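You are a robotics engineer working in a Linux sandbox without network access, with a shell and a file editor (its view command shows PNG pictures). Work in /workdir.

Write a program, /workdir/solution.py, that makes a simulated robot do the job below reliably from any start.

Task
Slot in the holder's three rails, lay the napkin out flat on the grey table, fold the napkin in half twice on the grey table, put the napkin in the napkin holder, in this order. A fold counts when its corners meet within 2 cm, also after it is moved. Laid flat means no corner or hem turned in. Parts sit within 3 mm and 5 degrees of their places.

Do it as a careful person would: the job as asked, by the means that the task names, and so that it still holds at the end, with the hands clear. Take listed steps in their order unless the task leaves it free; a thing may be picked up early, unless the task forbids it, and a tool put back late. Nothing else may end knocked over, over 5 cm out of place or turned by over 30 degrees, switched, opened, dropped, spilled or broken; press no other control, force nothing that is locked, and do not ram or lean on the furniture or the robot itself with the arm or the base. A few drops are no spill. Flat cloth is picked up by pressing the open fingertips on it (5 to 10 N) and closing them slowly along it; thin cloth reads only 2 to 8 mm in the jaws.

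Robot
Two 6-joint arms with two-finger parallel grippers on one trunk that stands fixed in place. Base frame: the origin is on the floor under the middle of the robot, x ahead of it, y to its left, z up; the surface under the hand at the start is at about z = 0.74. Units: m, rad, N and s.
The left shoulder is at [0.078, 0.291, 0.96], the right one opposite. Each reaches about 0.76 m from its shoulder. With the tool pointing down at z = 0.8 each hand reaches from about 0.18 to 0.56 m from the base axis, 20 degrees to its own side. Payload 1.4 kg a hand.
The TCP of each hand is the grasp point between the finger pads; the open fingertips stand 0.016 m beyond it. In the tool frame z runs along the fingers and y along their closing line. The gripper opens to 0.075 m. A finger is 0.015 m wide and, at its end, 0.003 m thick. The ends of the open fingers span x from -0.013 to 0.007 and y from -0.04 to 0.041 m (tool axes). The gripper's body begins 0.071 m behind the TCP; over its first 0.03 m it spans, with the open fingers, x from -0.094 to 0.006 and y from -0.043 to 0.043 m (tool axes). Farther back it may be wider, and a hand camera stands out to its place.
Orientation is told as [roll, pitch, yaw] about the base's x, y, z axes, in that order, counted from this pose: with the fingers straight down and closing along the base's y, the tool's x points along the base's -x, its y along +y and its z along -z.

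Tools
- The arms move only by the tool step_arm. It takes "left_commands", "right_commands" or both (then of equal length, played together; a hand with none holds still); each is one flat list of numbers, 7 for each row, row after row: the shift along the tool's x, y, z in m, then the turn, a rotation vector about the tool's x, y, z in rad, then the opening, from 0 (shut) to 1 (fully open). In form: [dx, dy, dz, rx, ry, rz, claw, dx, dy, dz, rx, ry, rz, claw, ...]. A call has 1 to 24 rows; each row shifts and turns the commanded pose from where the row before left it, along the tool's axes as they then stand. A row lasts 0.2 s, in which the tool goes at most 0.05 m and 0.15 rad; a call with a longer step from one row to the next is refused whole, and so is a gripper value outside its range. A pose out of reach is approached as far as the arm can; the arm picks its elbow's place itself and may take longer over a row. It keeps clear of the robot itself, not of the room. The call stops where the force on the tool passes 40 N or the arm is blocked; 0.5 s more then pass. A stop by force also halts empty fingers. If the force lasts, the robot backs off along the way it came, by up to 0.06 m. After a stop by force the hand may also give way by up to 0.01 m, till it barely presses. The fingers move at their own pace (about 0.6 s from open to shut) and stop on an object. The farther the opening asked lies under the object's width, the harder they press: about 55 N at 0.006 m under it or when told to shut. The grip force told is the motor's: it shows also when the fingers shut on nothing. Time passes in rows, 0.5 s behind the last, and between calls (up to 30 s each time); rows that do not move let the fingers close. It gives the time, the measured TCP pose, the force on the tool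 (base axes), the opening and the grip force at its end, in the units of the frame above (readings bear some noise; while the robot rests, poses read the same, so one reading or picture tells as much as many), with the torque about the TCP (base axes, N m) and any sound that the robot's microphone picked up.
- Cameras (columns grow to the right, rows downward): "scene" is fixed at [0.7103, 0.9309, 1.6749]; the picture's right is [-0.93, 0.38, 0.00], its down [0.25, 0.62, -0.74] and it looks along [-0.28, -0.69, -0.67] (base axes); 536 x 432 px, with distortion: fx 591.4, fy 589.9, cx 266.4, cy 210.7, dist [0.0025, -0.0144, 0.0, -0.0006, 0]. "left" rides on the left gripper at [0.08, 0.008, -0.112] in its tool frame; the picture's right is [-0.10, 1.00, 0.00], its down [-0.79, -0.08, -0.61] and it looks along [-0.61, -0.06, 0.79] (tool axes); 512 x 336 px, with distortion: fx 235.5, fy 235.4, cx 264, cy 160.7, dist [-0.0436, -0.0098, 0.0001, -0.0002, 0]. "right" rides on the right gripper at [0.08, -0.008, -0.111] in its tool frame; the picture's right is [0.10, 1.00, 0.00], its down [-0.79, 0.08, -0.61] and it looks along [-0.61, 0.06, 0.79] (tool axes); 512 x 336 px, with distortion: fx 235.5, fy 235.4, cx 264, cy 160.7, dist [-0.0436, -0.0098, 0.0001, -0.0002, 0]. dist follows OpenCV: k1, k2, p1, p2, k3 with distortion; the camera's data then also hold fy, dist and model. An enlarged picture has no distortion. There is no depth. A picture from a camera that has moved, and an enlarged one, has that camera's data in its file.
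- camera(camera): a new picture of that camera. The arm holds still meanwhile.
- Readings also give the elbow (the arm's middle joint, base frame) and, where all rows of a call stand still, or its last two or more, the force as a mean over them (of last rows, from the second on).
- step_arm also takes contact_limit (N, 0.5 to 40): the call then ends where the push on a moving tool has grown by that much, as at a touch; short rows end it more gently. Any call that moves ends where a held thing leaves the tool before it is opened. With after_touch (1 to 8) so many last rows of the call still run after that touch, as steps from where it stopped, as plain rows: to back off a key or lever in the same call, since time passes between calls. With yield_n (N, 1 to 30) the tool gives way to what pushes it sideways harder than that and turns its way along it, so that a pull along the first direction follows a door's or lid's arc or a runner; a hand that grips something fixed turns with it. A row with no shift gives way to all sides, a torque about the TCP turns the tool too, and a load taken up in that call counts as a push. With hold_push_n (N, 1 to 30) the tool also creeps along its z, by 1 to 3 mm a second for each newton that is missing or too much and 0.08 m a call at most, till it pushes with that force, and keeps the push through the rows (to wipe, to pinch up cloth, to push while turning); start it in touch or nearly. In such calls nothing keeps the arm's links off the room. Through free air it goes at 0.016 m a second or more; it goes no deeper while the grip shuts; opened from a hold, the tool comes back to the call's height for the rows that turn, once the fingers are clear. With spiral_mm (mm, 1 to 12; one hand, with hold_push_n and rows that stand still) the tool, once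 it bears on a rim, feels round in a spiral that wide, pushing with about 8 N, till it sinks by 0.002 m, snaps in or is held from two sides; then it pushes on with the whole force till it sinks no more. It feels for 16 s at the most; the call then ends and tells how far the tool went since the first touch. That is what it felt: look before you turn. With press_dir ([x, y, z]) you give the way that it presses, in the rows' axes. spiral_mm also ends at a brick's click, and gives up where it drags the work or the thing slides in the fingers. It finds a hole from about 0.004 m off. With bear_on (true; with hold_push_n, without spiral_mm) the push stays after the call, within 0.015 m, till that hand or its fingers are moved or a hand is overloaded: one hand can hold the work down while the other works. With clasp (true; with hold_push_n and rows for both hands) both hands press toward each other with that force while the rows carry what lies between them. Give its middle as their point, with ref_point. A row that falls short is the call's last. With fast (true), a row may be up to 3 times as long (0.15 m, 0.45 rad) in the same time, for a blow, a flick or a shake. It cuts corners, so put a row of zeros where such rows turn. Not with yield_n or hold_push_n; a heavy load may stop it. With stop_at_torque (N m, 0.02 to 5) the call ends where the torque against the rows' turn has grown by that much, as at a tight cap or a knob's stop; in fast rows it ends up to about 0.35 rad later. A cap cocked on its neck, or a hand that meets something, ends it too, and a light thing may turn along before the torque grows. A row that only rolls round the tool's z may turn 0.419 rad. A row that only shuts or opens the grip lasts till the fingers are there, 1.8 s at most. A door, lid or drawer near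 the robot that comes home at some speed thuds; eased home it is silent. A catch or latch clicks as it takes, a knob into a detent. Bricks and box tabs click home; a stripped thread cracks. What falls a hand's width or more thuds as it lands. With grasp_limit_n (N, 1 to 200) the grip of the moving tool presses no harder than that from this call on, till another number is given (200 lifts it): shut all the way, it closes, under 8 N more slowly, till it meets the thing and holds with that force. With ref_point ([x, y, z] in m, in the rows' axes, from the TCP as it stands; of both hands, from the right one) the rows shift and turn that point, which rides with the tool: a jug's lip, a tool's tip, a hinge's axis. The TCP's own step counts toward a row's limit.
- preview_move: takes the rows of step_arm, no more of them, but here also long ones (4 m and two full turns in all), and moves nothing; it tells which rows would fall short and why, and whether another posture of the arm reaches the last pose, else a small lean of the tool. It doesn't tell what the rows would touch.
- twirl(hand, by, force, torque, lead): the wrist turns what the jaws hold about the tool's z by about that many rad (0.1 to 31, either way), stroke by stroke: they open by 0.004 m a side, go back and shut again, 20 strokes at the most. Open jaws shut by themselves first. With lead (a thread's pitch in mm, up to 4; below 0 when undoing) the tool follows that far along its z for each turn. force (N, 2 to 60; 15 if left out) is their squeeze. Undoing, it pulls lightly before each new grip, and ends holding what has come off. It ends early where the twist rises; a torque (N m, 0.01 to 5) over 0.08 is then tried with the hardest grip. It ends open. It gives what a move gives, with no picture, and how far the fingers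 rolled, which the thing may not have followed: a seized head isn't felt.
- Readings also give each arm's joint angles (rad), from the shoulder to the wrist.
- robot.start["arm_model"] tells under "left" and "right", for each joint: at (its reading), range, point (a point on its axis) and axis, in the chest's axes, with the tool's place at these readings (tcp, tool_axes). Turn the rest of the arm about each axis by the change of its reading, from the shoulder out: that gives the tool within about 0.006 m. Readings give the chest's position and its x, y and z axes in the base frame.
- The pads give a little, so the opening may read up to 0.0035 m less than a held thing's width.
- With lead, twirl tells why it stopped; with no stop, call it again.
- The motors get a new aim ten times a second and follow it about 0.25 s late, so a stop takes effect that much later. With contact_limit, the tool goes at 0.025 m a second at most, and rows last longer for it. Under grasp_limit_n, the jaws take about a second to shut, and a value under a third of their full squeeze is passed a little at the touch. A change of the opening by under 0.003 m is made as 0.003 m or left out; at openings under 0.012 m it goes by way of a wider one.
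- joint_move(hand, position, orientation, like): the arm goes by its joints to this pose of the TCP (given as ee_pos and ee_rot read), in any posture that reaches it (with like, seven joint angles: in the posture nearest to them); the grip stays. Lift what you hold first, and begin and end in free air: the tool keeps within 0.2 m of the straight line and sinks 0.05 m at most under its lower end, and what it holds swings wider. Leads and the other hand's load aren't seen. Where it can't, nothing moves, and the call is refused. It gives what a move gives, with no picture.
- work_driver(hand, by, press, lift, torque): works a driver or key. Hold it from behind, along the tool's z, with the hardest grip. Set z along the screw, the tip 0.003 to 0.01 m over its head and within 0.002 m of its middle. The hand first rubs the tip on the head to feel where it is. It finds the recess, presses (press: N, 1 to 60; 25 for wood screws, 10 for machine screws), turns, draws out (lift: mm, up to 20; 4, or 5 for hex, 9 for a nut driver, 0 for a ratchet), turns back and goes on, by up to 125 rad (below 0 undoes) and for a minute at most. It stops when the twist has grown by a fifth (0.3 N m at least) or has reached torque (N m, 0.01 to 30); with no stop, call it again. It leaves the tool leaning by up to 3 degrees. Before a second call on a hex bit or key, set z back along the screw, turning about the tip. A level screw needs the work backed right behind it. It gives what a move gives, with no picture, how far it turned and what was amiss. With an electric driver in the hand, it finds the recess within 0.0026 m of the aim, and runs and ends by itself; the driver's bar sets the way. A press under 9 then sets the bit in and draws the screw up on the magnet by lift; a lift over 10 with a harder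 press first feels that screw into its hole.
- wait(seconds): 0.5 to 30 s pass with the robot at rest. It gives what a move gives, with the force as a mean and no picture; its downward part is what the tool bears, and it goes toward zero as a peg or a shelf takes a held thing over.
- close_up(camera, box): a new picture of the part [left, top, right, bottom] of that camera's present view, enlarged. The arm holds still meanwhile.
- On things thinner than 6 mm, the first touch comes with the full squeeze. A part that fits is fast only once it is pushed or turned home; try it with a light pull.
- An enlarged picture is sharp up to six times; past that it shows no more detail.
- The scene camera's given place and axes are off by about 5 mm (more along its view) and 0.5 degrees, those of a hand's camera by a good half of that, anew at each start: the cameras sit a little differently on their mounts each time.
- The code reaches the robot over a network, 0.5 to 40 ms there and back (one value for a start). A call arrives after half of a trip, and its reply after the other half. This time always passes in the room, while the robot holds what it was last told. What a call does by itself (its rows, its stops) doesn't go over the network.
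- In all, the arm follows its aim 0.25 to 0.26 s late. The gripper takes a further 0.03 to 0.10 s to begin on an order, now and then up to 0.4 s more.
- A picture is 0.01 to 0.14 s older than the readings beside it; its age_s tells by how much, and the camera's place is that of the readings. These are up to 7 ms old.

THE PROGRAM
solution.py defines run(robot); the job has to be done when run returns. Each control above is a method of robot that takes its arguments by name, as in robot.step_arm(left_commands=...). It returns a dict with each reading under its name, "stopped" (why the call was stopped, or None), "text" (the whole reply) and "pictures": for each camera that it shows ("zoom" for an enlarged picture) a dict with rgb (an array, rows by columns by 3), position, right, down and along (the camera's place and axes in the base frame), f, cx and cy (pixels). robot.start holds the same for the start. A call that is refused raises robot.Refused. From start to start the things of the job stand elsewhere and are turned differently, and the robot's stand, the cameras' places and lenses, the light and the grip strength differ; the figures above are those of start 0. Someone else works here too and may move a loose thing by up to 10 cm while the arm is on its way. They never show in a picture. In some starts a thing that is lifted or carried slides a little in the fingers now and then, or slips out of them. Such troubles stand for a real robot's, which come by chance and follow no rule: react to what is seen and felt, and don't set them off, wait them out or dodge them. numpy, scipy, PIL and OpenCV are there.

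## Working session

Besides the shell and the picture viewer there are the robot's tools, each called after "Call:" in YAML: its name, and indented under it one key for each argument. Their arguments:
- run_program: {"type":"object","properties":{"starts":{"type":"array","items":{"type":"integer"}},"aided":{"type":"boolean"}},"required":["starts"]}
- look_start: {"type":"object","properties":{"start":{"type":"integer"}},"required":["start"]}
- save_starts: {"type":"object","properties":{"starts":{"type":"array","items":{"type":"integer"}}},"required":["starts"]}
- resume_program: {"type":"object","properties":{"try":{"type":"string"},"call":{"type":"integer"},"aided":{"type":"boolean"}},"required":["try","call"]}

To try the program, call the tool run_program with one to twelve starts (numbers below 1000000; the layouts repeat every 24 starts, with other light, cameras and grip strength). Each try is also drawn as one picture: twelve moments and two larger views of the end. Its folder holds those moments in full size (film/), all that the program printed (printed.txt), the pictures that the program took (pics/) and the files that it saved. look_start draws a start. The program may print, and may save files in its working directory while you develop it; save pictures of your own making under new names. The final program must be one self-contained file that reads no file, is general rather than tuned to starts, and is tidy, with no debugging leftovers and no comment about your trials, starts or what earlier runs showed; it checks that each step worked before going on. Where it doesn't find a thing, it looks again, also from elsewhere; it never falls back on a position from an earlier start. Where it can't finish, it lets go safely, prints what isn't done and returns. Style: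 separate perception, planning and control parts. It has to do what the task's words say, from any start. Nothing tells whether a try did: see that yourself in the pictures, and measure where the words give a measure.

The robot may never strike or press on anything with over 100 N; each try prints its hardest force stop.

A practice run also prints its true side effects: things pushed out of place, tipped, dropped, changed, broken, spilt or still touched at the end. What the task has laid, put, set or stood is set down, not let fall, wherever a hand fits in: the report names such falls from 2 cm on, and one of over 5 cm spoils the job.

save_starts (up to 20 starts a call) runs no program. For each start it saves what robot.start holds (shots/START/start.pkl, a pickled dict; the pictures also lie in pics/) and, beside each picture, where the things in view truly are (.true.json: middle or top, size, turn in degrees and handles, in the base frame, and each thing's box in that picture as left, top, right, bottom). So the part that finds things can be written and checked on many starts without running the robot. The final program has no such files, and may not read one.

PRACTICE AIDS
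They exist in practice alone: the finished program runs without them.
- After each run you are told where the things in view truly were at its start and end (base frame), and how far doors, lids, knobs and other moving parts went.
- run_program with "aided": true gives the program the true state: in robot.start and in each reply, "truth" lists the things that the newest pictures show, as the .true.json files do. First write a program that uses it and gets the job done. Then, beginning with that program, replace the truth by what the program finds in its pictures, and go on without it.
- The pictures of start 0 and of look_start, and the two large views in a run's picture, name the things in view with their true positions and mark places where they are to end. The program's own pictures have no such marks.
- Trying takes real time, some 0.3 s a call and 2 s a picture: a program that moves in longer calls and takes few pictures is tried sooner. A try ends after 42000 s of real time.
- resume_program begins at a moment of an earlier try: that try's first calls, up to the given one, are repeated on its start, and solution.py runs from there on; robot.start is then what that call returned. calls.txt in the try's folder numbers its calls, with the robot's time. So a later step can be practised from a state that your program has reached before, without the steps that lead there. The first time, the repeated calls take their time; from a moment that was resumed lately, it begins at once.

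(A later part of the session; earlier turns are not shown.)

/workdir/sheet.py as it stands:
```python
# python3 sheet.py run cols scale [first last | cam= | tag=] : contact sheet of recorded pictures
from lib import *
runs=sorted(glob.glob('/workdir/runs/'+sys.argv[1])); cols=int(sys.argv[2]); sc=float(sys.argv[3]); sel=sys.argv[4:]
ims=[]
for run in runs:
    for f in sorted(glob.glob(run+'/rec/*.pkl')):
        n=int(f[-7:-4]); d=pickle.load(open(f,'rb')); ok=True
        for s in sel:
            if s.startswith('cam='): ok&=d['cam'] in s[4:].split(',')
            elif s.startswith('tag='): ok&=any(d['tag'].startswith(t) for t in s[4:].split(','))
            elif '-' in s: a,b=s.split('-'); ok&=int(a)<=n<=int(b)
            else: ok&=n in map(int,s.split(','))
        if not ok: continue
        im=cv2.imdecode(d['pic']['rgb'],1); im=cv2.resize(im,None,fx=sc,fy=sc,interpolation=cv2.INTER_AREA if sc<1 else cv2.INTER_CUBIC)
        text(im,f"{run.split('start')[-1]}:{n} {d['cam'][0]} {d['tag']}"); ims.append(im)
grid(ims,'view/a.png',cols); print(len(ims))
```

Call:
run_program:
  starts: [24,30,31,34,41,44]
  aided: true

```text
start 24: the program ran to its end; ended at 299 s after 196 calls; force stops 0; side effects: none; picture: runs/017_start24/film.png
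truly, at the start (base frame, m): rhinestone rail middle [0.286, 0.281, 0.752], turned -99.0 degrees; rhinestone rail middle [0.338, 0.253, 0.752], turned 87.0 degrees; rhinestone rail middle [0.372, 0.257, 0.752], turned -89.0 degrees; napkin middle [0.458, -0.135, 0.755], its own corners [[0.472, -0.083, 0.741], [0.554, -0.101, 0.756], [0.523, -0.224, 0.741], [0.333, -0.131, 0.741]], 37% lying open; grey table top [0.595, -0.02, 0.74], turned -90.0 degrees; napkin holder top [0.54, 0.255, 0.748], turned -90.0 degrees; napkin holder middle [0.54, 0.255, 0.766], turned -90.0 degrees; little drawer middle [0.344, 0.505, 0.755], turned -90.0 degrees; little drawer middle [0.499, 0.465, 0.755], turned -90.0 degrees
truly, at the end (base frame, m): rhinestone rail middle [0.286, 0.281, 0.752], turned -99.0 degrees; rhinestone rail middle [0.338, 0.253, 0.752], turned 87.0 degrees; rhinestone rail middle [0.372, 0.257, 0.752], turned -89.0 degrees; napkin middle [0.394, -0.073, 0.741], its own corners [[0.558, 0.089, 0.741], [0.288, 0.095, 0.751], [0.285, -0.229, 0.741], [0.544, -0.229, 0.752]], 87% lying open; grey table top [0.595, -0.02, 0.74], turned -90.0 degrees; napkin holder top [0.54, 0.255, 0.748], turned -90.0 degrees; napkin holder middle [0.54, 0.255, 0.766], turned -90.0 degrees; red tape gun middle [0.449, -0.526, 0.769], turned 10.0 degrees
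truly, parts that move: brown carton left bottom flap turns from 90 (shut) to 0 (open) degrees: 0 at the start, 0 to 0 on the way, 0 at the end; brown carton front bottom flap turns from 90 (shut) to 0 (open) degrees: 0 at the start, 0 to 0 on the way, 0 at the end; brown carton left wall turns from 90 (shut) to 0 (open) degrees: 2 at the start, 2 to 2 on the way, 2 at the end; brown carton left top flap turns from 90 (shut) to 0 (open) degrees: 0 at the start, 0 to 0 on the way, 0 at the end

start 30: the program ran to its end; ended at 328 s after 229 calls; force stops 0; side effects: none; picture: runs/017_start30/film.png
truly, at the start (base frame, m): rhinestone rail middle [0.229, 0.191, 0.752], turned 97.0 degrees; rhinestone rail middle [0.286, 0.133, 0.752], turned -93.0 degrees; rhinestone rail middle [0.339, 0.021, 0.752], turned -90.0 degrees; napkin middle [0.435, -0.24, 0.757], its own corners [[0.47, -0.215, 0.741], [0.519, -0.275, 0.741], [0.443, -0.365, 0.741], [0.34, -0.149, 0.742]], 32% lying open; grey table top [0.545, -0.17, 0.74], turned -90.0 degrees; napkin holder top [0.49, 0.105, 0.748], turned -90.0 degrees; napkin holder middle [0.49, 0.105, 0.766], turned -90.0 degrees; little drawer middle [0.294, 0.355, 0.755], turned -90.0 degrees; little drawer middle [0.449, 0.315, 0.755], turned -90.0 degrees
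truly, at the end (base frame, m): rhinestone rail middle [0.229, 0.191, 0.752], turned 97.0 degrees; rhinestone rail middle [0.286, 0.133, 0.752], turned -93.0 degrees; rhinestone rail middle [0.339, 0.021, 0.752], turned -90.0 degrees; napkin middle [0.567, -0.2, 0.743], its own corners [[0.626, -0.065, 0.742], [0.634, -0.325, 0.741], [0.407, -0.36, 0.741], [0.424, -0.029, 0.744]], 80% lying open; grey table top [0.545, -0.17, 0.74], turned -90.0 degrees; napkin holder top [0.49, 0.105, 0.748], turned -90.0 degrees; little drawer middle [0.294, 0.48, 0.755], turned -90.0 degrees; little drawer middle [0.294, 0.355, 0.755], turned -90.0 degrees; chest top middle [0.455, 0.458, 0.755], turned -90.0 degrees; little drawer middle [0.449, 0.315, 0.755], turned -90.0 degrees; napkin holder middle [0.49, 0.105, 0.766], turned -90.0 degrees; chest base middle [0.445, 0.63, 0.812], turned -90.0 degrees; pearl cap middle [0.305, 0.73, 0.753], turned -90.0 degrees; grooved post middle [0.375, 0.755, 0.807], turned -90.0 degrees; pearl cap middle [0.305, 0.78, 0.753], turned -90.0 degrees; chest leaflet middle [0.694, 0.48, 0.873], turned -90.0 degrees

start 31: the program ran to its end; ended at 313 s after 218 calls; force stops 0; side effects: none; picture: runs/017_start31/film.png
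truly, at the start (base frame, m): rhinestone rail middle [0.203, 0.166, 0.752], turned -91.0 degrees; rhinestone rail middle [0.236, 0.188, 0.752], turned -92.0 degrees; rhinestone rail middle [0.274, 0.16, 0.752], turned -93.0 degrees; napkin middle [0.356, -0.144, 0.757], its own corners [[0.411, -0.12, 0.741], [0.461, -0.184, 0.754], [0.333, -0.252, 0.746], [0.279, -0.039, 0.741]], 34% lying open; grey table top [0.495, -0.07, 0.74], turned -90.0 degrees; napkin holder top [0.44, 0.205, 0.748], turned -90.0 degrees; napkin holder middle [0.44, 0.205, 0.766], turned -90.0 degrees; little drawer middle [0.399, 0.415, 0.755], turned -90.0 degrees; little drawer middle [0.244, 0.455, 0.755], turned -90.0 degrees
truly, at the end (base frame, m): rhinestone rail middle [0.203, 0.166, 0.752], turned -91.0 degrees; rhinestone rail middle [0.236, 0.188, 0.752], turned -92.0 degrees; rhinestone rail middle [0.274, 0.16, 0.752], turned -93.0 degrees; napkin middle [0.414, -0.086, 0.743], its own corners [[0.513, 0.009, 0.742], [0.583, -0.218, 0.741], [0.266, -0.26, 0.743], [0.274, 0.005, 0.741]], 82% lying open; grey table top [0.495, -0.07, 0.74], turned -90.0 degrees; napkin holder top [0.44, 0.205, 0.748], turned -90.0 degrees; napkin holder middle [0.44, 0.205, 0.766], turned -90.0 degrees; red tape gun middle [0.349, -0.576, 0.769], turned 10.0 degrees; little drawer middle [0.399, 0.415, 0.755], turned -90.0 degrees
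truly, parts that move: brown carton left bottom flap turns from 90 (shut) to 0 (open) degrees: 0 at the start, 0 to 0 on the way, 0 at the end; brown carton left wall turns from 90 (shut) to 0 (open) degrees: 2 at the start, 2 to 2 on the way, 2 at the end; brown carton left top flap turns from 90 (shut) to 0 (open) degrees: 0 at the start, 0 to 0 on the way, 0 at the end; brown carton front bottom flap turns from 90 (shut) to 0 (open) degrees: 0 at the start, 0 to 0 on the way, 0 at the end; brown carton front top flap turns from 90 (shut) to 0 (open) degrees: 0 at the start, 0 to 0 on the way, 0 at the end

start 34: the program ran to its end; ended at 306 s after 202 calls; force stops 0; side effects: none; picture: runs/017_start34/film.png
truly, at the start (base frame, m): rhinestone rail middle [0.191, 0.121, 0.752], turned -86.0 degrees; rhinestone rail middle [0.231, 0.157, 0.752], turned -89.0 degrees; rhinestone rail middle [0.271, 0.048, 0.752], turned -91.0 degrees; napkin middle [0.432, -0.236, 0.757], its own corners [[0.458, -0.187, 0.741], [0.526, -0.209, 0.751], [0.45, -0.307, 0.751], [0.31, -0.251, 0.741]], 33% lying open; grey table top [0.495, -0.12, 0.74], turned -90.0 degrees; napkin holder top [0.44, 0.155, 0.748], turned -90.0 degrees; napkin holder middle [0.44, 0.155, 0.766], turned -90.0 degrees; little drawer middle [0.399, 0.365, 0.755], turned -90.0 degrees; little drawer middle [0.244, 0.405, 0.755], turned -90.0 degrees; chest top middle [0.405, 0.508, 0.755], turned -90.0 degrees
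truly, at the end (base frame, m): rhinestone rail middle [0.191, 0.121, 0.752], turned -86.0 degrees; rhinestone rail middle [0.231, 0.157, 0.752], turned -89.0 degrees; rhinestone rail middle [0.271, 0.048, 0.752], turned -91.0 degrees; napkin middle [0.424, -0.255, 0.749], its own corners [[0.423, -0.155, 0.741], [0.402, -0.137, 0.743], [0.366, -0.378, 0.741], [0.393, -0.314, 0.766]], 41% lying open; grey table top [0.495, -0.12, 0.74], turned -90.0 degrees; napkin holder top [0.44, 0.155, 0.748], turned -90.0 degrees; napkin holder middle [0.44, 0.155, 0.766], turned -90.0 degrees; red tape gun middle [0.349, -0.626, 0.769], turned 10.0 degrees
truly, parts that move: brown carton left top flap turns from 90 (shut) to 0 (open) degrees: 0 at the start, 0 to 0 on the way, 0 at the end; brown carton left wall turns from 90 (shut) to 0 (open) degrees: 2 at the start, 2 to 2 on the way, 2 at the end

start 41: the program ran to its end; ended at 292 s after 202 calls; force stops 0; side effects: none; picture: runs/017_start41/film.png
truly, at the start (base frame, m): rhinestone rail middle [0.241, 0.255, 0.752], turned -90.0 degrees; rhinestone rail middle [0.327, 0.306, 0.752], turned -88.0 degrees; rhinestone rail middle [0.209, 0.189, 0.752], turned -92.0 degrees; napkin middle [0.368, -0.181, 0.756], its own corners [[0.387, -0.126, 0.741], [0.464, -0.155, 0.742], [0.461, -0.287, 0.741], [0.244, -0.162, 0.741]], 35% lying open; grey table top [0.545, -0.02, 0.74], turned -90.0 degrees; napkin holder top [0.49, 0.255, 0.748], turned -90.0 degrees; napkin holder middle [0.49, 0.255, 0.766], turned -90.0 degrees; little drawer middle [0.449, 0.465, 0.755], turned -90.0 degrees; little drawer middle [0.294, 0.505, 0.755], turned -90.0 degrees; chest top middle [0.455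, 0.608, 0.755], turned -90.0 degrees; little drawer middle [0.294, 0.63, 0.755], turned -90.0 degrees
truly, at the end (base frame, m): rhinestone rail middle [0.241, 0.255, 0.752], turned -90.0 degrees; rhinestone rail middle [0.327, 0.306, 0.752], turned -88.0 degrees; rhinestone rail middle [0.209, 0.189, 0.752], turned -92.0 degrees; napkin middle [0.589, -0.04, 0.748], its own corners [[0.495, 0.128, 0.748], [0.498, -0.172, 0.741], [0.7, -0.109, 0.744], [0.65, 0.095, 0.741]], 52% lying open; grey table top [0.545, -0.02, 0.74], turned -90.0 degrees; napkin holder top [0.49, 0.255, 0.748], turned -90.0 degrees; napkin holder middle [0.49, 0.255, 0.766], turned -90.0 degrees; red tape gun middle [0.399, -0.526, 0.769], turned 10.0 degrees; brown carton left bottom flap middle [0.308, -0.715, 0.748], turned to 0.0 degrees (shut 90.0, open 0.0); brown carton left wall middle [0.395, -0.715, 0.748], turned to 2.0 degrees (shut 90.0, open 0.0); brown carton front bottom flap middle [0.304, -0.74, 0.742], turned to 0.0 degrees (shut 90.0, open 0.0); brown carton middle [0.395, -0.74, 0.742], turned -90.0 degrees; brown carton left top flap middle [0.482, -0.715, 0.748], turned to 0.0 degrees (shut 90.0, open 0.0); brown carton front top flap middle [0.486, -0.74, 0.742], turned to 0.0 degrees (shut 90.0, open 0.0)
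truly, parts that move: brown carton left wall turns from 90 (shut) to 0 (open) degrees: 2 at the start, 2 to 2 on the way, 2 at the end; brown carton left top flap turns from 90 (shut) to 0 (open) degrees: 0 at the start, 0 to 0 on the way, 0 at the end; brown carton left bottom flap turns from 90 (shut) to 0 (open) degrees: 0 at the start, 0 to 0 on the way, 0 at the end; brown carton front bottom flap turns from 90 (shut) to 0 (open) degrees: 0 at the start, 0 to 0 on the way, 0 at the end; brown carton front top flap turns from 90 (shut) to 0 (open) degrees: 0 at the start, 0 to 0 on the way, 0 at the end

start 44: the program ran to its end; ended at 187 s after 121 calls; force stops 0; side effects: none; picture: runs/017_start44/film.png
truly, at the start (base frame, m): rhinestone rail middle [0.284, 0.218, 0.752], turned -99.0 degrees; rhinestone rail middle [0.335, 0.21, 0.752], turned -90.0 degrees; rhinestone rail middle [0.379, 0.223, 0.752], turned -84.0 degrees; napkin middle [0.494, -0.183, 0.758], its own corners [[0.523, -0.132, 0.741], [0.594, -0.176, 0.741], [0.49, -0.309, 0.741], [0.362, -0.108, 0.741]], 35% lying open; grey table top [0.595, -0.07, 0.74], turned -90.0 degrees; napkin holder top [0.54, 0.205, 0.748], turned -90.0 degrees; napkin holder middle [0.54, 0.205, 0.766], turned -90.0 degrees; little drawer middle [0.344, 0.455, 0.755], turned -90.0 degrees; little drawer middle [0.499, 0.415, 0.755], turned -90.0 degrees; little drawer middle [0.344, 0.58, 0.755], turned -90.0 degrees
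truly, at the end (base frame, m): rhinestone rail middle [0.284, 0.218, 0.752], turned -99.0 degrees; rhinestone rail middle [0.335, 0.21, 0.752], turned -90.0 degrees; rhinestone rail middle [0.379, 0.223, 0.752], turned -84.0 degrees; napkin middle [0.539, -0.136, 0.747], its own corners [[0.674, 0.002, 0.741], [0.685, -0.197, 0.744], [0.487, -0.255, 0.741], [0.358, -0.017, 0.753]], 67% lying open; grey table top [0.595, -0.07, 0.74], turned -90.0 degrees; napkin holder top [0.54, 0.205, 0.748], turned -90.0 degrees; napkin holder middle [0.54, 0.205, 0.766], turned -90.0 degrees; red tape gun middle [0.449, -0.576, 0.769], turned 10.0 degrees; little drawer middle [0.499, 0.415, 0.755], turned -90.0 degrees
truly, parts that move: brown carton left bottom flap turns from 90 (shut) to 0 (open) degrees: 0 at the start, 0 to 0 on the way, 0 at the end; brown carton left wall turns from 90 (shut) to 0 (open) degrees: 2 at the start, 2 to 2 on the way, 2 at the end; brown carton front bottom flap turns from 90 (shut) to 0 (open) degrees: 0 at the start, 0 to 0 on the way, 0 at the end
```

```bash
cd /workdir && for d in runs/017*; do echo == $d; grep -E "NAPKIN|SHEET|GRIPS|TOW|widths|FAILED|SHORT|ROUTE|TEXT|Error" $d/log.txt | cut -c1-170 | head -60; done
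```

```text
== runs/017_start24
NAPKIN round 0 area 0.0376 open 0.37 top 0.79 [[472, -83, 741], [554, -101, 756], [523, -224, 741], [333, -131, 741]] sides [147.  85. 128. 212.]
SHEET [ 0.4019 -0.1581  0.74  ] 0.01 [0.2798 0.2611] unseen 0 worst [171.32   163.7017 158.5197 156.3216]
GRIPS [([0.434, -0.036], 4.5, 0.24), ([0.424, -0.28], 3.4, 0.0)]
  widths {'left': 0.0022} 0.046
  ROUTE gap 0.033 [['right'], ['right']]
  widths {'right': 0.0014} 0.046
NAPKIN hang span 0.202 away True yaws [0.  0.1] open 0.13 top 1.125 [[302, 54, 1021], [307, -9, 844], [293, -193, 949], [283, -66, 987]] sides [126. 188. 212. 133.]
NAPKIN round 1 area 0.0580 open 0.53 top 0.782 [[615, 86, 747], [450, 37, 741], [586, -226, 741], [534, -58, 742]] sides [165. 172. 296. 176.]
SHEET [ 0.6037 -0.0497  0.74  ] 0.33 [0.2646 0.294 ] unseen 0 worst [104.8392  90.2219  87.8993  74.0636]
GRIPS [([0.433, 0.027], 3.5, 0.12), ([0.587, -0.224], 0.8, 0.24)]
  widths {'left': 0.0018} 0.046
  widths {'right': 0.0018} 0.046
NAPKIN hang span 0.284 away True yaws [-0.8  0. ] open 0.11 top 1.103 [[286, 105, 801], [278, 98, 1082], [272, -200, 1090], [321, -205, 795]] sides [312. 281. 298. 299.]
NAPKIN round 2 area 0.0961 open 0.87 top 0.754 [[360, 77, 741], [624, 71, 741], [624, -245, 742], [371, -234, 741]] sides [311. 264. 316. 253.]
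SHEET [ 0.4929 -0.092   0.74  ] 0.02 [0.3085 0.3256] unseen 1 worst [17.5489  7.7645  5.1574  4.899 ]
GRIPS [([0.649, 0.067], 2.3, 0.72), ([0.65, -0.252], 1.5, 0.48)]
TAKE FAILED
NAPKIN round 3 area 0.0961 open 0.87 top 0.754 [[360, 77, 741], [624, 71, 741], [624, -245, 742], [371, -234, 741]] sides [311. 264. 316. 253.]
SHEET [ 0.4997 -0.0916  0.74  ] 0.01 [0.2982 0.3267] unseen 0 worst [17.484   7.7487  7.2818  5.4043]
GRIPS [([0.36, 0.073], 0.8, 0.0), ([0.356, -0.234], 4.5, 0.0)]
  widths {'left': 0.0018} 0.046
    TEXT stopped in row 3 (right hand): the held thing left the tool; the commanded pose is now the measured one
  widths {'right': 0.0} 0.046
  widths {'right': 0.0} 0.05
  widths {'right': 0.0022} 0.054000000000000006
NAPKIN hang span 0.244 away True yaws [-0.    0.28] open 0.15 top 1.113 [[279, 63, 1076], [329, 96, 832], [310, -215, 819], [282, -179, 1094]] sides [243. 251. 312. 279.]
NAPKIN round 4 area 0.0822 open 0.74 top 0.768 [[627, 87, 742], [465, 103, 749], [436, -219, 742], [646, -175, 749]] sides [263. 163. 323. 215.]
SHEET [ 0.5455 -0.0659  0.74  ] -0.05 [0.2623 0.3257] unseen 4 worst [13.0412 11.7466  9.4256  9.1375]
GRIPS [([0.434, 0.117], 2.2, 0.0), ([0.408, -0.227], 0.9, 0.0)]
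  widths {'left': 0.0022} 0.046
  widths {'right': 0.0022} 0.046
NAPKIN hang span 0.265 away False yaws [-0.  0.] open 0.13 top 1.123 [[738, 45, 869], [659, 75, 1091], [665, -197, 1099], [678, -201, 876]] sides [253. 238. 272. 223.]
NAPKIN round 5 area 0.0961 open 0.87 top 0.752 [[558, 89, 741], [288, 95, 751], [285, -229, 741], [544, -229, 752]] sides [318. 270. 324. 259.]
SHEET [ 0.4053 -0.0766  0.74  ] 0.01 [0.2935 0.3299] unseen 0 worst [11.4057  5.2171  2.5252  1.9645]
== runs/017_start30
NAPKIN round 0 area 0.0338 open 0.32 top 0.804 [[470, -215, 741], [519, -275, 741], [443, -365, 741], [340, -149, 742]] sides [146.  77. 118. 239.]
SHEET [ 0.4524 -0.2561  0.74  ] -0.28 [0.2724 0.2386] unseen 0 worst [56.2829 53.8563 45.8814 42.5012]
GRIPS [([0.34, -0.156], 1.4, 0.48), ([0.439, -0.371], 0.8, 0.0)]
  widths {'left': 0.0018} 0.046
  widths {'right': 0.0021} 0.046
NAPKIN hang span 0.243 away False yaws [ 0. -0.] open 0.08 top 1.125 [[625, -83, 796], [693, -336, 853], [667, -333, 1108], [634, -105, 1059]] sides [264. 268. 256. 236.]
NAPKIN round 1 area 0.0751 open 0.69 top 0.773 [[511, -77, 743], [470, -407, 741], [248, -385, 741], [239, -113, 754]] sides [275. 333. 223. 272.]
SHEET [ 0.3708 -0.2404  0.74  ] -0.08 [0.2572 0.3165] unseen 0 worst [26.1715 23.2634 22.7267 14.0941]
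GRIPS [([0.505, -0.083], 0.6, 0.6), ([0.47, -0.414], 1.3, 0.0)]
  widths {'left': 0.0018} 0.046
  widths {'right': 0.0018} 0.046
NAPKIN hang span 0.259 away True yaws [-0.  0.] open 0.18 top 1.104 [[289, -86, 1083], [308, -351, 1075], [259, -398, 806], [302, -101, 792]] sides [292. 266. 277. 300.]
NAPKIN round 2 area 0.1054 open 0.94 top 0.769 [[645, -78, 741], [657, -383, 741], [333, -407, 741], [348, -105, 741]] sides [298. 305. 325. 302.]
SHEET [ 0.4825 -0.2405  0.74  ] 0.07 [0.3291 0.3278] unseen 3 worst [39.2703 29.8227 15.9984 15.328 ]
GRIPS [([0.318, -0.13], 4.5, 0.24), ([0.328, -0.416], 1.3, 0.0)]
  widths {'left': 0.0027} 0.046
  widths {'right': 0.0018} 0.046
NAPKIN hang span 0.240 away True yaws [-0.8  0. ] open 0.14 top 1.104 [[265, -36, 836], [312, -344, 795], [285, -333, 1065], [293, -103, 1066]] sides [241. 314. 272. 230.
NAPKIN round 3 area 0.0881 open 0.78 top 0.771 [[422, -19, 756], [379, -339, 741], [625, -341, 743], [623, -108, 745]] sides [220. 323. 246. 233.]
SHEET [ 0.5358 -0.1961  0.74  ] -0.1 [0.2876 0.3199] unseen 0 worst [43.4009 29.807  27.7646 19.0577]
GRIPS [([0.416, -0.03], 2.0, 0.24), ([0.375, -0.347], 1.2, 0.0)]
  widths {'left': 0.0018} 0.046
  widths {'right': 0.0018} 0.046
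NAPKIN hang span 0.226 away False yaws [-0.  0.] open 0.11 top 1.116 [[628, -98, 1062], [655, -320, 1074], [672, -366, 825], [647, -57, 824]] sides [242. 224. 254. 310.]
NAPKIN round 4 area 0.0956 open 0.88 top 0.77 [[255, -48, 741], [283, -362, 741], [593, -357, 741], [547, -35, 741]] sides [292. 315. 310. 325.]
SHEET [ 0.419  -0.2183  0.74  ] 0.08 [0.3228 0.3165] unseen 0 worst [15.8888 15.5997 11.2753  9.952 ]
GRIPS [([0.253, -0.053], 2.0, 0.0), ([0.257, -0.365], 3.2, 0.0)]
    TEXT left hand out of reach, approached as far as the arm can: row 2 (row 2: the arm would meet the robot's body; short by 0.007 m and 0.0 rad)
    TEXT left hand out of reach, approached as far as the arm can: row 1 (row 1: the arm would meet the robot's body; short by 0.006 m and 0.035 rad)
SHORT [('left', (0.020150126525013173, 0.0451559763523692))]
  widths {'left': 0.0} 0.046
    TEXT left hand out of reach, approached as far as the arm can: row 2 (row 2: the arm would meet the robot's body; short by 0.01 m and 0.035 rad)
  widths {'left': 0.0} 0.05
  widths {'left': 0.0024} 0.054000000000000006
  widths {'right': 0.0021} 0.046
NAPKIN hang span 0.241 away True yaws [-0.   -0.24] open 0.17 top 1.115 [[262, -92, 1088], [284, -323, 1071], [318, -366, 818], [276, -56, 843]] sides [248. 233. 259. 314
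NAPKIN round 5 area 0.0905 open 0.8 top 0.769 [[626, -65, 742], [634, -325, 741], [407, -360, 741], [424, -29, 744]] sides [205. 260. 230. 331.]
SHEET [ 0.54   -0.2034  0.74  ] -0.07 [0.294  0.3303] unseen 1 worst [17.4743 13.6592  5.7986  5.3109]
== runs/017_start31
NAPKIN round 0 area 0.0358 open 0.34 top 0.8 [[411, -120, 741], [461, -184, 754], [333, -252, 746], [279, -39, 741]] sides [155.  82. 145. 220.]
SHEET [ 0.3106 -0.1142  0.74  ] 0.71 [0.2519 0.2819] unseen 0 worst [152.575   86.4076  79.7899  73.7374]
GRIPS [([0.438, -0.18], 1.6, 0.6), ([0.289, -0.283], 1.4, 0.0)]
  widths {'left': 0.002} 0.046
    TEXT right hand out of reach, approached as far as the arm can: row 12 (row 12: the arm would meet the other arm; short by 0.009 m and 0.105 rad)
SHORT [('right', (0.10039775311663302, 1.435325069823271))]
    TEXT right hand out of reach, approached as far as the arm can: row 1 (row 1: the arm would meet the other arm; short by 0.014 m and 0.14 rad)
    TEXT right hand out of reach, approached as far as the arm can: row 1 (row 1: the arm would meet the other arm; short by 0.029 m and 0.07 rad)
SHORT [('right', (0.1647044539797882, 1.5966388024036973))]
  widths {'right': 0.0083} 0.046
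NAPKIN hang span 0.176 away True yaws [ 0.11 -0.  ] open 0.13 top 1.109 [[276, 15, 808], [296, -18, 1072], [300, -157, 1072], [285, -211, 776]] sides [228. 267. 139. 301.
NAPKIN round 1 area 0.0814 open 0.72 top 0.788 [[364, 7, 741], [636, -33, 741], [644, -213, 741], [318, -229, 741]] sides [240. 275. 180. 326.]
SHEET [ 0.4879 -0.1087  0.74  ] -0.07 [0.3247 0.2702] unseen 0 worst [23.5058 21.191  20.5015 20.2159]
GRIPS [([0.373, 0.048], 2.7, 0.0), ([0.302, -0.241], 1.1, 0.0)]
  widths {'left': 0.0024} 0.046
TAKE FAILED
NAPKIN round 2 area 0.0732 open 0.63 top 0.79 [[351, -8, 759], [634, -33, 741], [634, -224, 741], [309, -180, 741]] sides [178. 285. 191. 328.]
SHEET [ 0.4898 -0.1139  0.74  ] 0.01 [0.3156 0.2466] unseen 0 worst [33.921  27.8899 21.1374 14.6746]
GRIPS [([0.299, -0.19], 0.6, 0.36), ([0.624, -0.242], 1.2, 0.73)]
  ROUTE gap 0.141 [['right'], ['left']]
  widths {'left': 0.002} 0.046
  widths {'right': 0.002} 0.046
    TEXT left hand out of reach, approached as far as the arm can: row 2 (row 2: the arm would meet the other arm; short by 0.014 m and 0.035 rad)
SHORT [('left', (0.4453435289991889, 1.2209258415521431)), ('right', (0.30643185668370476, 1.4285832173124267))]
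NAPKIN hang span 0.261 away False yaws [-0.8 -0. ] open 0.11 top 1.128 [[550, 61, 818], [653, -228, 802], [635, -218, 1060], [632, 2, 1104]] sides [303. 307. 259. 224.]
NAPKIN round 3 area 0.0878 open 0.75 top 0.77 [[460, 41, 741], [558, -209, 742], [256, -243, 767], [278, -10, 749]] sides [189. 269. 305. 235.]
SHEET [ 0.3913 -0.0943  0.74  ] 0.22 [0.3033 0.2958] unseen 0 worst [17.8977 14.9061 12.8088 12.5635]
GRIPS [([0.52, 0.064], 2.9, 0.24), ([0.546, -0.219], 1.4, 0.0)]
  widths {'left': 0.0017} 0.046
  widths {'right': 0.0018} 0.046
NAPKIN hang span 0.211 away True yaws [-0.57 -0.  ] open 0.12 top 1.107 [[266, 14, 1046], [298, -203, 1092], [263, -221, 796], [242, 49, 779]] sides [270. 224. 299. 271.]
NAPKIN round 4 area 0.0930 open 0.8 top 0.777 [[629, -23, 741], [635, -224, 741], [327, -219, 758], [366, 71, 742]] sides [279. 201. 309. 293.]
SHEET [ 0.4898 -0.0866  0.74  ] -0.01 [0.3224 0.2912] unseen 0 worst [25.1185 19.9701 18.744  17.0176]
GRIPS [([0.351, 0.072], 1.3, 0.0), ([0.313, -0.221], 3.3, 0.0)]
  widths {'left': 0.0027} 0.046
  widths {'right': 0.0} 0.046
  widths {'right': 0.0018} 0.05
NAPKIN hang span 0.233 away False yaws [ 0. -0.] open 0.15 top 1.13 [[644, 36, 868], [651, -205, 823], [631, -220, 1060], [641, 5, 1107]] sides [241. 245. 238. 230.]
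NAPKIN round 5 area 0.0961 open 0.82 top 0.771 [[513, 9, 742], [583, -218, 741], [266, -260, 743], [274, 5, 741]] sides [239. 238. 320. 265.]
SHEET [ 0.4227 -0.1038  0.74  ] 0.16 [0.3214 0.2855] unseen 1 worst [18.4978 14.0755 12.2523  6.8693]
== runs/017_start34
NAPKIN round 0 area 0.0320 open 0.33 top 0.794 [[458, -187, 741], [526, -209, 751], [450, -307, 751], [310, -251, 741]] sides [161.  72. 124. 151.]
SHEET [ 0.4871 -0.297   0.74  ] 0.64 [0.2786 0.3246] unseen 7 worst [209.2825 193.2153 182.4663 177.4764]
GRIPS [([0.419, -0.147], 1.7, 0.98), ([0.408, -0.356], 4.5, 0.0)]
  widths {'left': 0.0} 0.046
  widths {'left': 0.0024} 0.05
  widths {'right': 0.0085} 0.046
NAPKIN hang span 0.258 away True yaws [-0.   -0.11] open 0.19 top 1.129 [[235, -16, 1002], [341, -232, 845], [344, -291, 1068], [280, -120, 1013]] sides [114. 287. 231. 1
NAPKIN round 1 area 0.0521 open 0.47 top 0.785 [[540, -35, 753], [515, -222, 742], [652, -326, 742], [542, -139, 741]] sides [105. 189. 172. 217.]
SHEET [ 0.602  -0.1656  0.74  ] -0.36 [0.2689 0.2885] unseen 2 worst [118.0895 105.8836 100.1295  97.5463]
GRIPS [([0.537, 0.015], 2.0, 1.13), ([0.699, -0.274], 2.5, 0.72)]
  widths {'left': 0.0021} 0.046
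  widths {'right': 0.0024} 0.046
NAPKIN hang span 0.342 away True yaws [-0.8  -0.47] open 0.15 top 1.129 [[295, 10, 1113], [280, -183, 910], [252, -327, 1069], [267, -177, 987]] sides [227. 281. 216. 172
NAPKIN round 2 area 0.0462 open 0.45 top 0.781 [[658, -31, 741], [517, -231, 741], [603, -408, 744], [496, -229, 743]] sides [256. 245. 197. 209.]
SHEET [ 0.5616 -0.2242  0.74  ] 0.15 [0.3055 0.315 ] unseen 0 worst [84.2996 66.1296 63.9212 63.7456]
TOW right [ 0.6692 -0.3858  0.741 ] 2.2117765339555944
  widths {'right': 0.0022} 0.046
NAPKIN round 3 area 0.0327 open 0.28 top 0.785 [[396, -107, 741], [383, -205, 742], [440, -393, 741], [319, -234, 756]] sides [149.  99. 196. 200.]
SHEET [ 0.397  -0.2886  0.74  ] 0.11 [0.3299 0.2953] unseen 4 worst [201.4725 195.0893 191.6569 189.9419]
GRIPS [([0.327, -0.188], 2.4, 0.48), ([0.436, -0.321], 2.5, 0.0)]
  widths {'left': 0.0018} 0.046
  ROUTE gap 0.019 [['right']]
  widths {'right': 0.0019} 0.046
NAPKIN hang span 0.152 away True yaws [-0.26 -0.69] open 0.15 top 1.105 [[321, -197, 916], [286, -84, 1030], [355, -235, 986], [266, -113, 1079]] sides [191. 164. 172. 17
NAPKIN round 4 area 0.0262 open 0.25 top 0.78 [[527, -155, 741], [631, -85, 745], [607, -282, 742], [606, -117, 759]] sides [ 89. 125. 198. 166.]
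SHEET [ 0.6012 -0.1633  0.74  ] -0.18 [0.3299 0.2916] unseen 6 worst [180.952  178.1634 153.57   150.727 ]
TOW right [ 0.5084 -0.1633  0.741 ] 0.972896840244143
  widths {'right': 0.0} 0.046
  widths {'right': 0.0018} 0.05
NAPKIN round 5 area 0.0433 open 0.41 top 0.771 [[423, -155, 741], [402, -137, 743], [366, -378, 741], [393, -314, 766]] sides [164.  28. 244.  74.]
SHEET [ 0.5106 -0.2434  0.74  ] 0.06 [0.3285 0.3089] unseen 6 worst [219.4934 192.246  189.4985 174.1678]
== runs/017_start41
NAPKIN round 0 area 0.0363 open 0.35 top 0.795 [[387, -126, 741], [464, -155, 742], [461, -287, 741], [244, -162, 741]] sides [147.  82. 132. 250.]
SHEET [ 0.3296 -0.1917  0.74  ] 0.29 [0.278  0.2589] unseen 8 worst [135.3681 111.3019  39.428   37.742 ]
GRIPS [([0.395, -0.063], 2.9, 0.24), ([0.3, -0.314], 3.2, 0.0)]
  widths {'left': 0.0} 0.046
  widths {'left': 0.0039} 0.05
  widths {'right': 0.0018} 0.046
NAPKIN hang span 0.228 away True yaws [-0.41  0.3 ] open 0.17 top 1.115 [[300, 44, 1058], [333, 9, 862], [373, -213, 1023], [255, -126, 977]] sides [194. 202. 277. 154.]
NAPKIN round 1 area 0.0362 open 0.33 top 0.78 [[631, 42, 741], [519, -32, 741], [656, -108, 741], [522, -125, 768]] sides [201. 134. 157. 138.]
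SHEET [ 0.6173 -0.0256  0.74  ] -0.47 [0.2673 0.2947] unseen 0 worst [124.4307 123.5479 121.2311 104.1257]
GRIPS [([0.608, 0.083], 2.5, 0.72), ([0.667, -0.181], 1.6, 0.72)]
  widths {'left': 0.0021} 0.046
  widths {'right': 0.0023} 0.046
NAPKIN hang span 0.201 away True yaws [-0.6 -0. ] open 0.15 top 1.119 [[289, 55, 1046], [290, -88, 857], [267, -146, 1009], [245, -129, 996]] sides [196. 237. 164.  31.]
NAPKIN round 2 area 0.0415 open 0.39 top 0.784 [[680, 70, 756], [507, -89, 742], [585, -127, 741], [510, -114, 742]] sides [251. 235.  87.  76.]
SHEET [ 0.56  -0.047  0.74 ] -0.07 [0.2431 0.308 ] unseen 0 worst [105.6423  93.1921  89.6672  77.6814]
GRIPS [([0.526, 0.015], 3.3, 0.48), ([0.556, -0.21], 2.9, 0.24)]
  widths {'left': 0.0013} 0.046
  ROUTE gap 0.033 [['right'], ['right']]
  widths {'right': 0.0086} 0.046
    TEXT stopped in row 1 (left hand): the held thing left the tool; the commanded pose is now the measured one
NAPKIN hang span 0.418 away True yaws [-0.68  0.05] open 0.12 top 1.103 [[314, -218, 741], [265, -331, 908], [310, -308, 1003], [311, -264, 781]] sides [ 61. 208. 108. 22
NAPKIN round 3 area 0.0367 open 0.33 top 0.776 [[341, -228, 746], [454, -377, 746], [604, -404, 745], [379, -284, 741]] sides [ 68. 187. 152. 255.]
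SHEET [ 0.5008 -0.3042  0.74  ] 0.05 [0.33   0.3299] unseen 3 worst [195.8515 172.5112 149.535  126.9161]
TOW right [ 0.6064 -0.4073  0.741 ] 2.201670306434565
  widths {'right': 0.0083} 0.046
NAPKIN round 4 area 0.0357 open 0.34 top 0.783 [[356, -11, 741], [409, -189, 741], [499, -208, 743], [425, -64, 740]] sides [ 87. 186.  92. 162.]
SHEET [ 0.4594 -0.1701  0.74  ] -0.21 [0.2888 0.2751] unseen 4 worst [180.4169 155.5734 131.6147 109.2563]
GRIPS [([0.478, -0.082], 2.6, 0.48), ([0.47, -0.317], 3.3, 0.0)]
  widths {'left': 0.0021} 0.046
  widths {'right': 0.0021} 0.046
NAPKIN hang span 0.223 away True yaws [-0.71  0.04] open 0.19 top 1.116 [[190, 69, 980], [261, -173, 924], [347, -153, 1052], [258, 88, 1097]] sides [137. 258. 155. 261.]
NAPKIN round 5 area 0.0569 open 0.52 top 0.774 [[495, 128, 748], [498, -172, 741], [700, -109, 744], [650, 95, 741]] sides [159. 300. 212. 210.]
SHEET [ 0.5979 -0.0364  0.74  ] -0.18 [0.2418 0.3096] unseen 0 worst [84.2864 73.9629 66.3364 61.8993]
== runs/017_start44
NAPKIN round 0 area 0.0364 open 0.35 top 0.793 [[523, -132, 741], [594, -176, 741], [490, -309, 741], [362, -108, 741]] sides [163.  84. 169. 238.]
SHEET [ 0.4386 -0.1673  0.74  ] -0.47 [0.2913 0.2525] unseen 1 worst [121.3605 113.5427 107.2312 102.2618]
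GRIPS [([0.363, -0.11], 1.4, 0.36), ([0.483, -0.326], 1.5, 0.0)]
  widths {'left': 0.0018} 0.046
  widths {'right': 0.0022} 0.046
NAPKIN hang span 0.209 away False yaws [-0.  0.] open 0.14 top 1.133 [[668, -36, 828], [663, -219, 863], [654, -220, 1046], [631, -3, 1077]] sides [254. 186. 183. 220.]
NAPKIN round 1 area 0.0798 open 0.72 top 0.781 [[580, 7, 741], [542, -197, 751], [274, -283, 741], [267, 16, 741]] sides [313. 208. 282. 299.]
SHEET [ 0.4163 -0.1367  0.74  ] 0.02 [0.3059 0.2955] unseen 3 worst [58.4083 42.5693 40.2424 35.2674]
GRIPS [([0.579, 0.002], 1.0, 0.6), ([0.504, -0.234], 1.4, 0.0)]
  widths {'left': 0.002} 0.046
    TEXT right hand out of reach, approached as far as the arm can: row 1 (row 1: the arm would meet the other arm; short by 0.005 m and 0.0 rad)
  widths {'right': 0.0023} 0.046
    TEXT right hand out of reach, approached as far as the arm can: row 12 (row 12: joint 4 at its end (1 is at the shoulder); short by 0.01 m and 0.0 rad)
SHORT [('left', (0.15538183026485305, 0.16192771714826518)), ('right', (0.1306241233967002, 0.34459081644692086))]
NAPKIN hang span 0.199 away True yaws [-0.    0.46] open 0.16 top 1.125 [[295, -16, 1102], [321, -208, 1098], [324, -223, 869], [248, 19, 828]] sides [280. 194. 230. 257.
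    TEXT stopped in row 15 (left hand): the arm was blocked; the commanded pose is now the measured one
SHORT [('left', (0.06480750800195241, 0.23530486521625762))]
NAPKIN round 2 area 0.0722 open 0.67 top 0.774 [[674, 2, 741], [685, -197, 744], [487, -255, 741], [358, -17, 753]] sides [317. 199. 206. 271.]
SHEET [ 0.5159 -0.1394  0.74  ] 0.15 [0.3045 0.2937] unseen 0 worst [42.5527 30.4451 25.6036 20.5297]
GRIPS [([0.596, 0.02], 4.5, 0.72), ([0.4, -0.218], 4.5, 0.0)]
  ROUTE gap 0.162 [['right'], ['left']]
TAKE FAILED
NAPKIN round 3 area 0.0724 open 0.67 top 0.774 [[674, 2, 741], [685, -197, 744], [487, -255, 741], [358, -17, 753]] sides [317. 199. 206. 271.]
SHEET [ 0.5215 -0.1296  0.74  ] 0.13 [0.2969 0.2735] unseen 0 worst [42.5162 29.8731 26.3026 22.755 ]
GRIPS [([0.596, 0.024], 4.5, 0.72), ([0.682, -0.203], 3.4, 0.6)]
TAKE FAILED
NAPKIN round 4 area 0.0725 open 0.67 top 0.774 [[674, 2, 741], [685, -197, 744], [487, -255, 741], [358, -17, 753]] sides [317. 199. 206. 271.]
SHEET [ 0.5211 -0.129   0.74  ] 0.13 [0.2967 0.2732] unseen 0 worst [42.2727 29.934  26.3561 22.9913]
GRIPS [([0.596, 0.024], 4.5, 0.72), ([0.657, -0.241], 3.1, 0.6)]
TAKE FAILED
NAPKIN round 5 area 0.0724 open 0.67 top 0.774 [[674, 2, 741], [685, -197, 744], [487, -255, 741], [358, -17, 753]] sides [317. 199. 206. 271.]
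SHEET [ 0.521  -0.1296  0.74  ] 0.13 [0.2962 0.2733] unseen 0 worst [42.4086 30.0421 26.3165 22.8148]
```

```bash
cd /workdir && python3 plan.py '017*' survey 6 0.0017
```

```text
36
```

View /workdir/view/a.png

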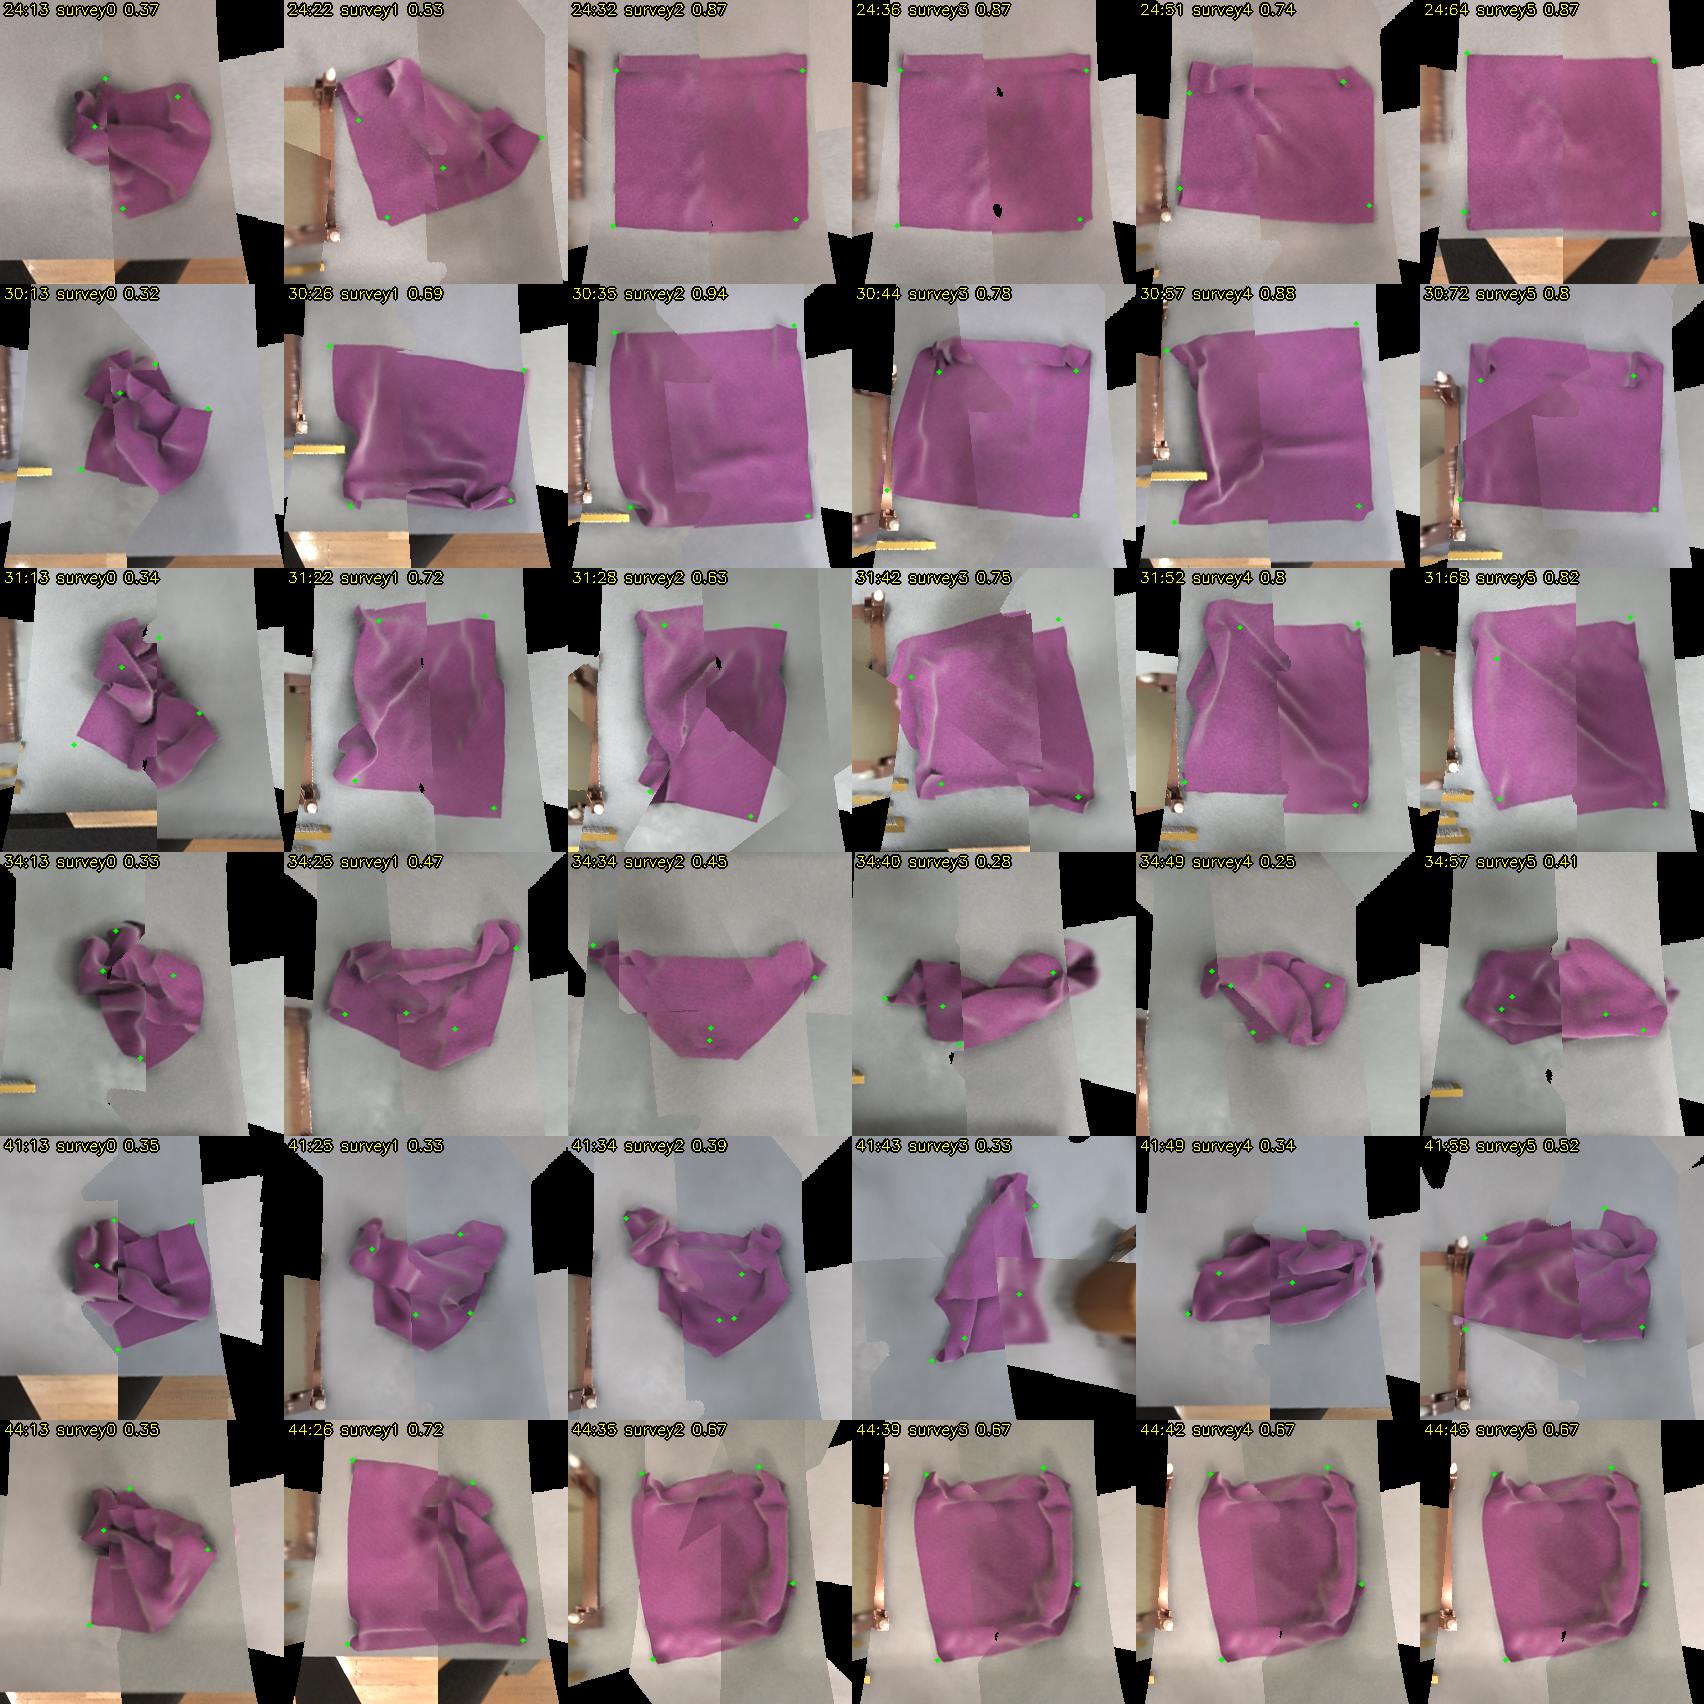

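```bash
cd /workdir && python3 sheet.py '017_start24' 4 0.9 51-65
```

```text
15
```

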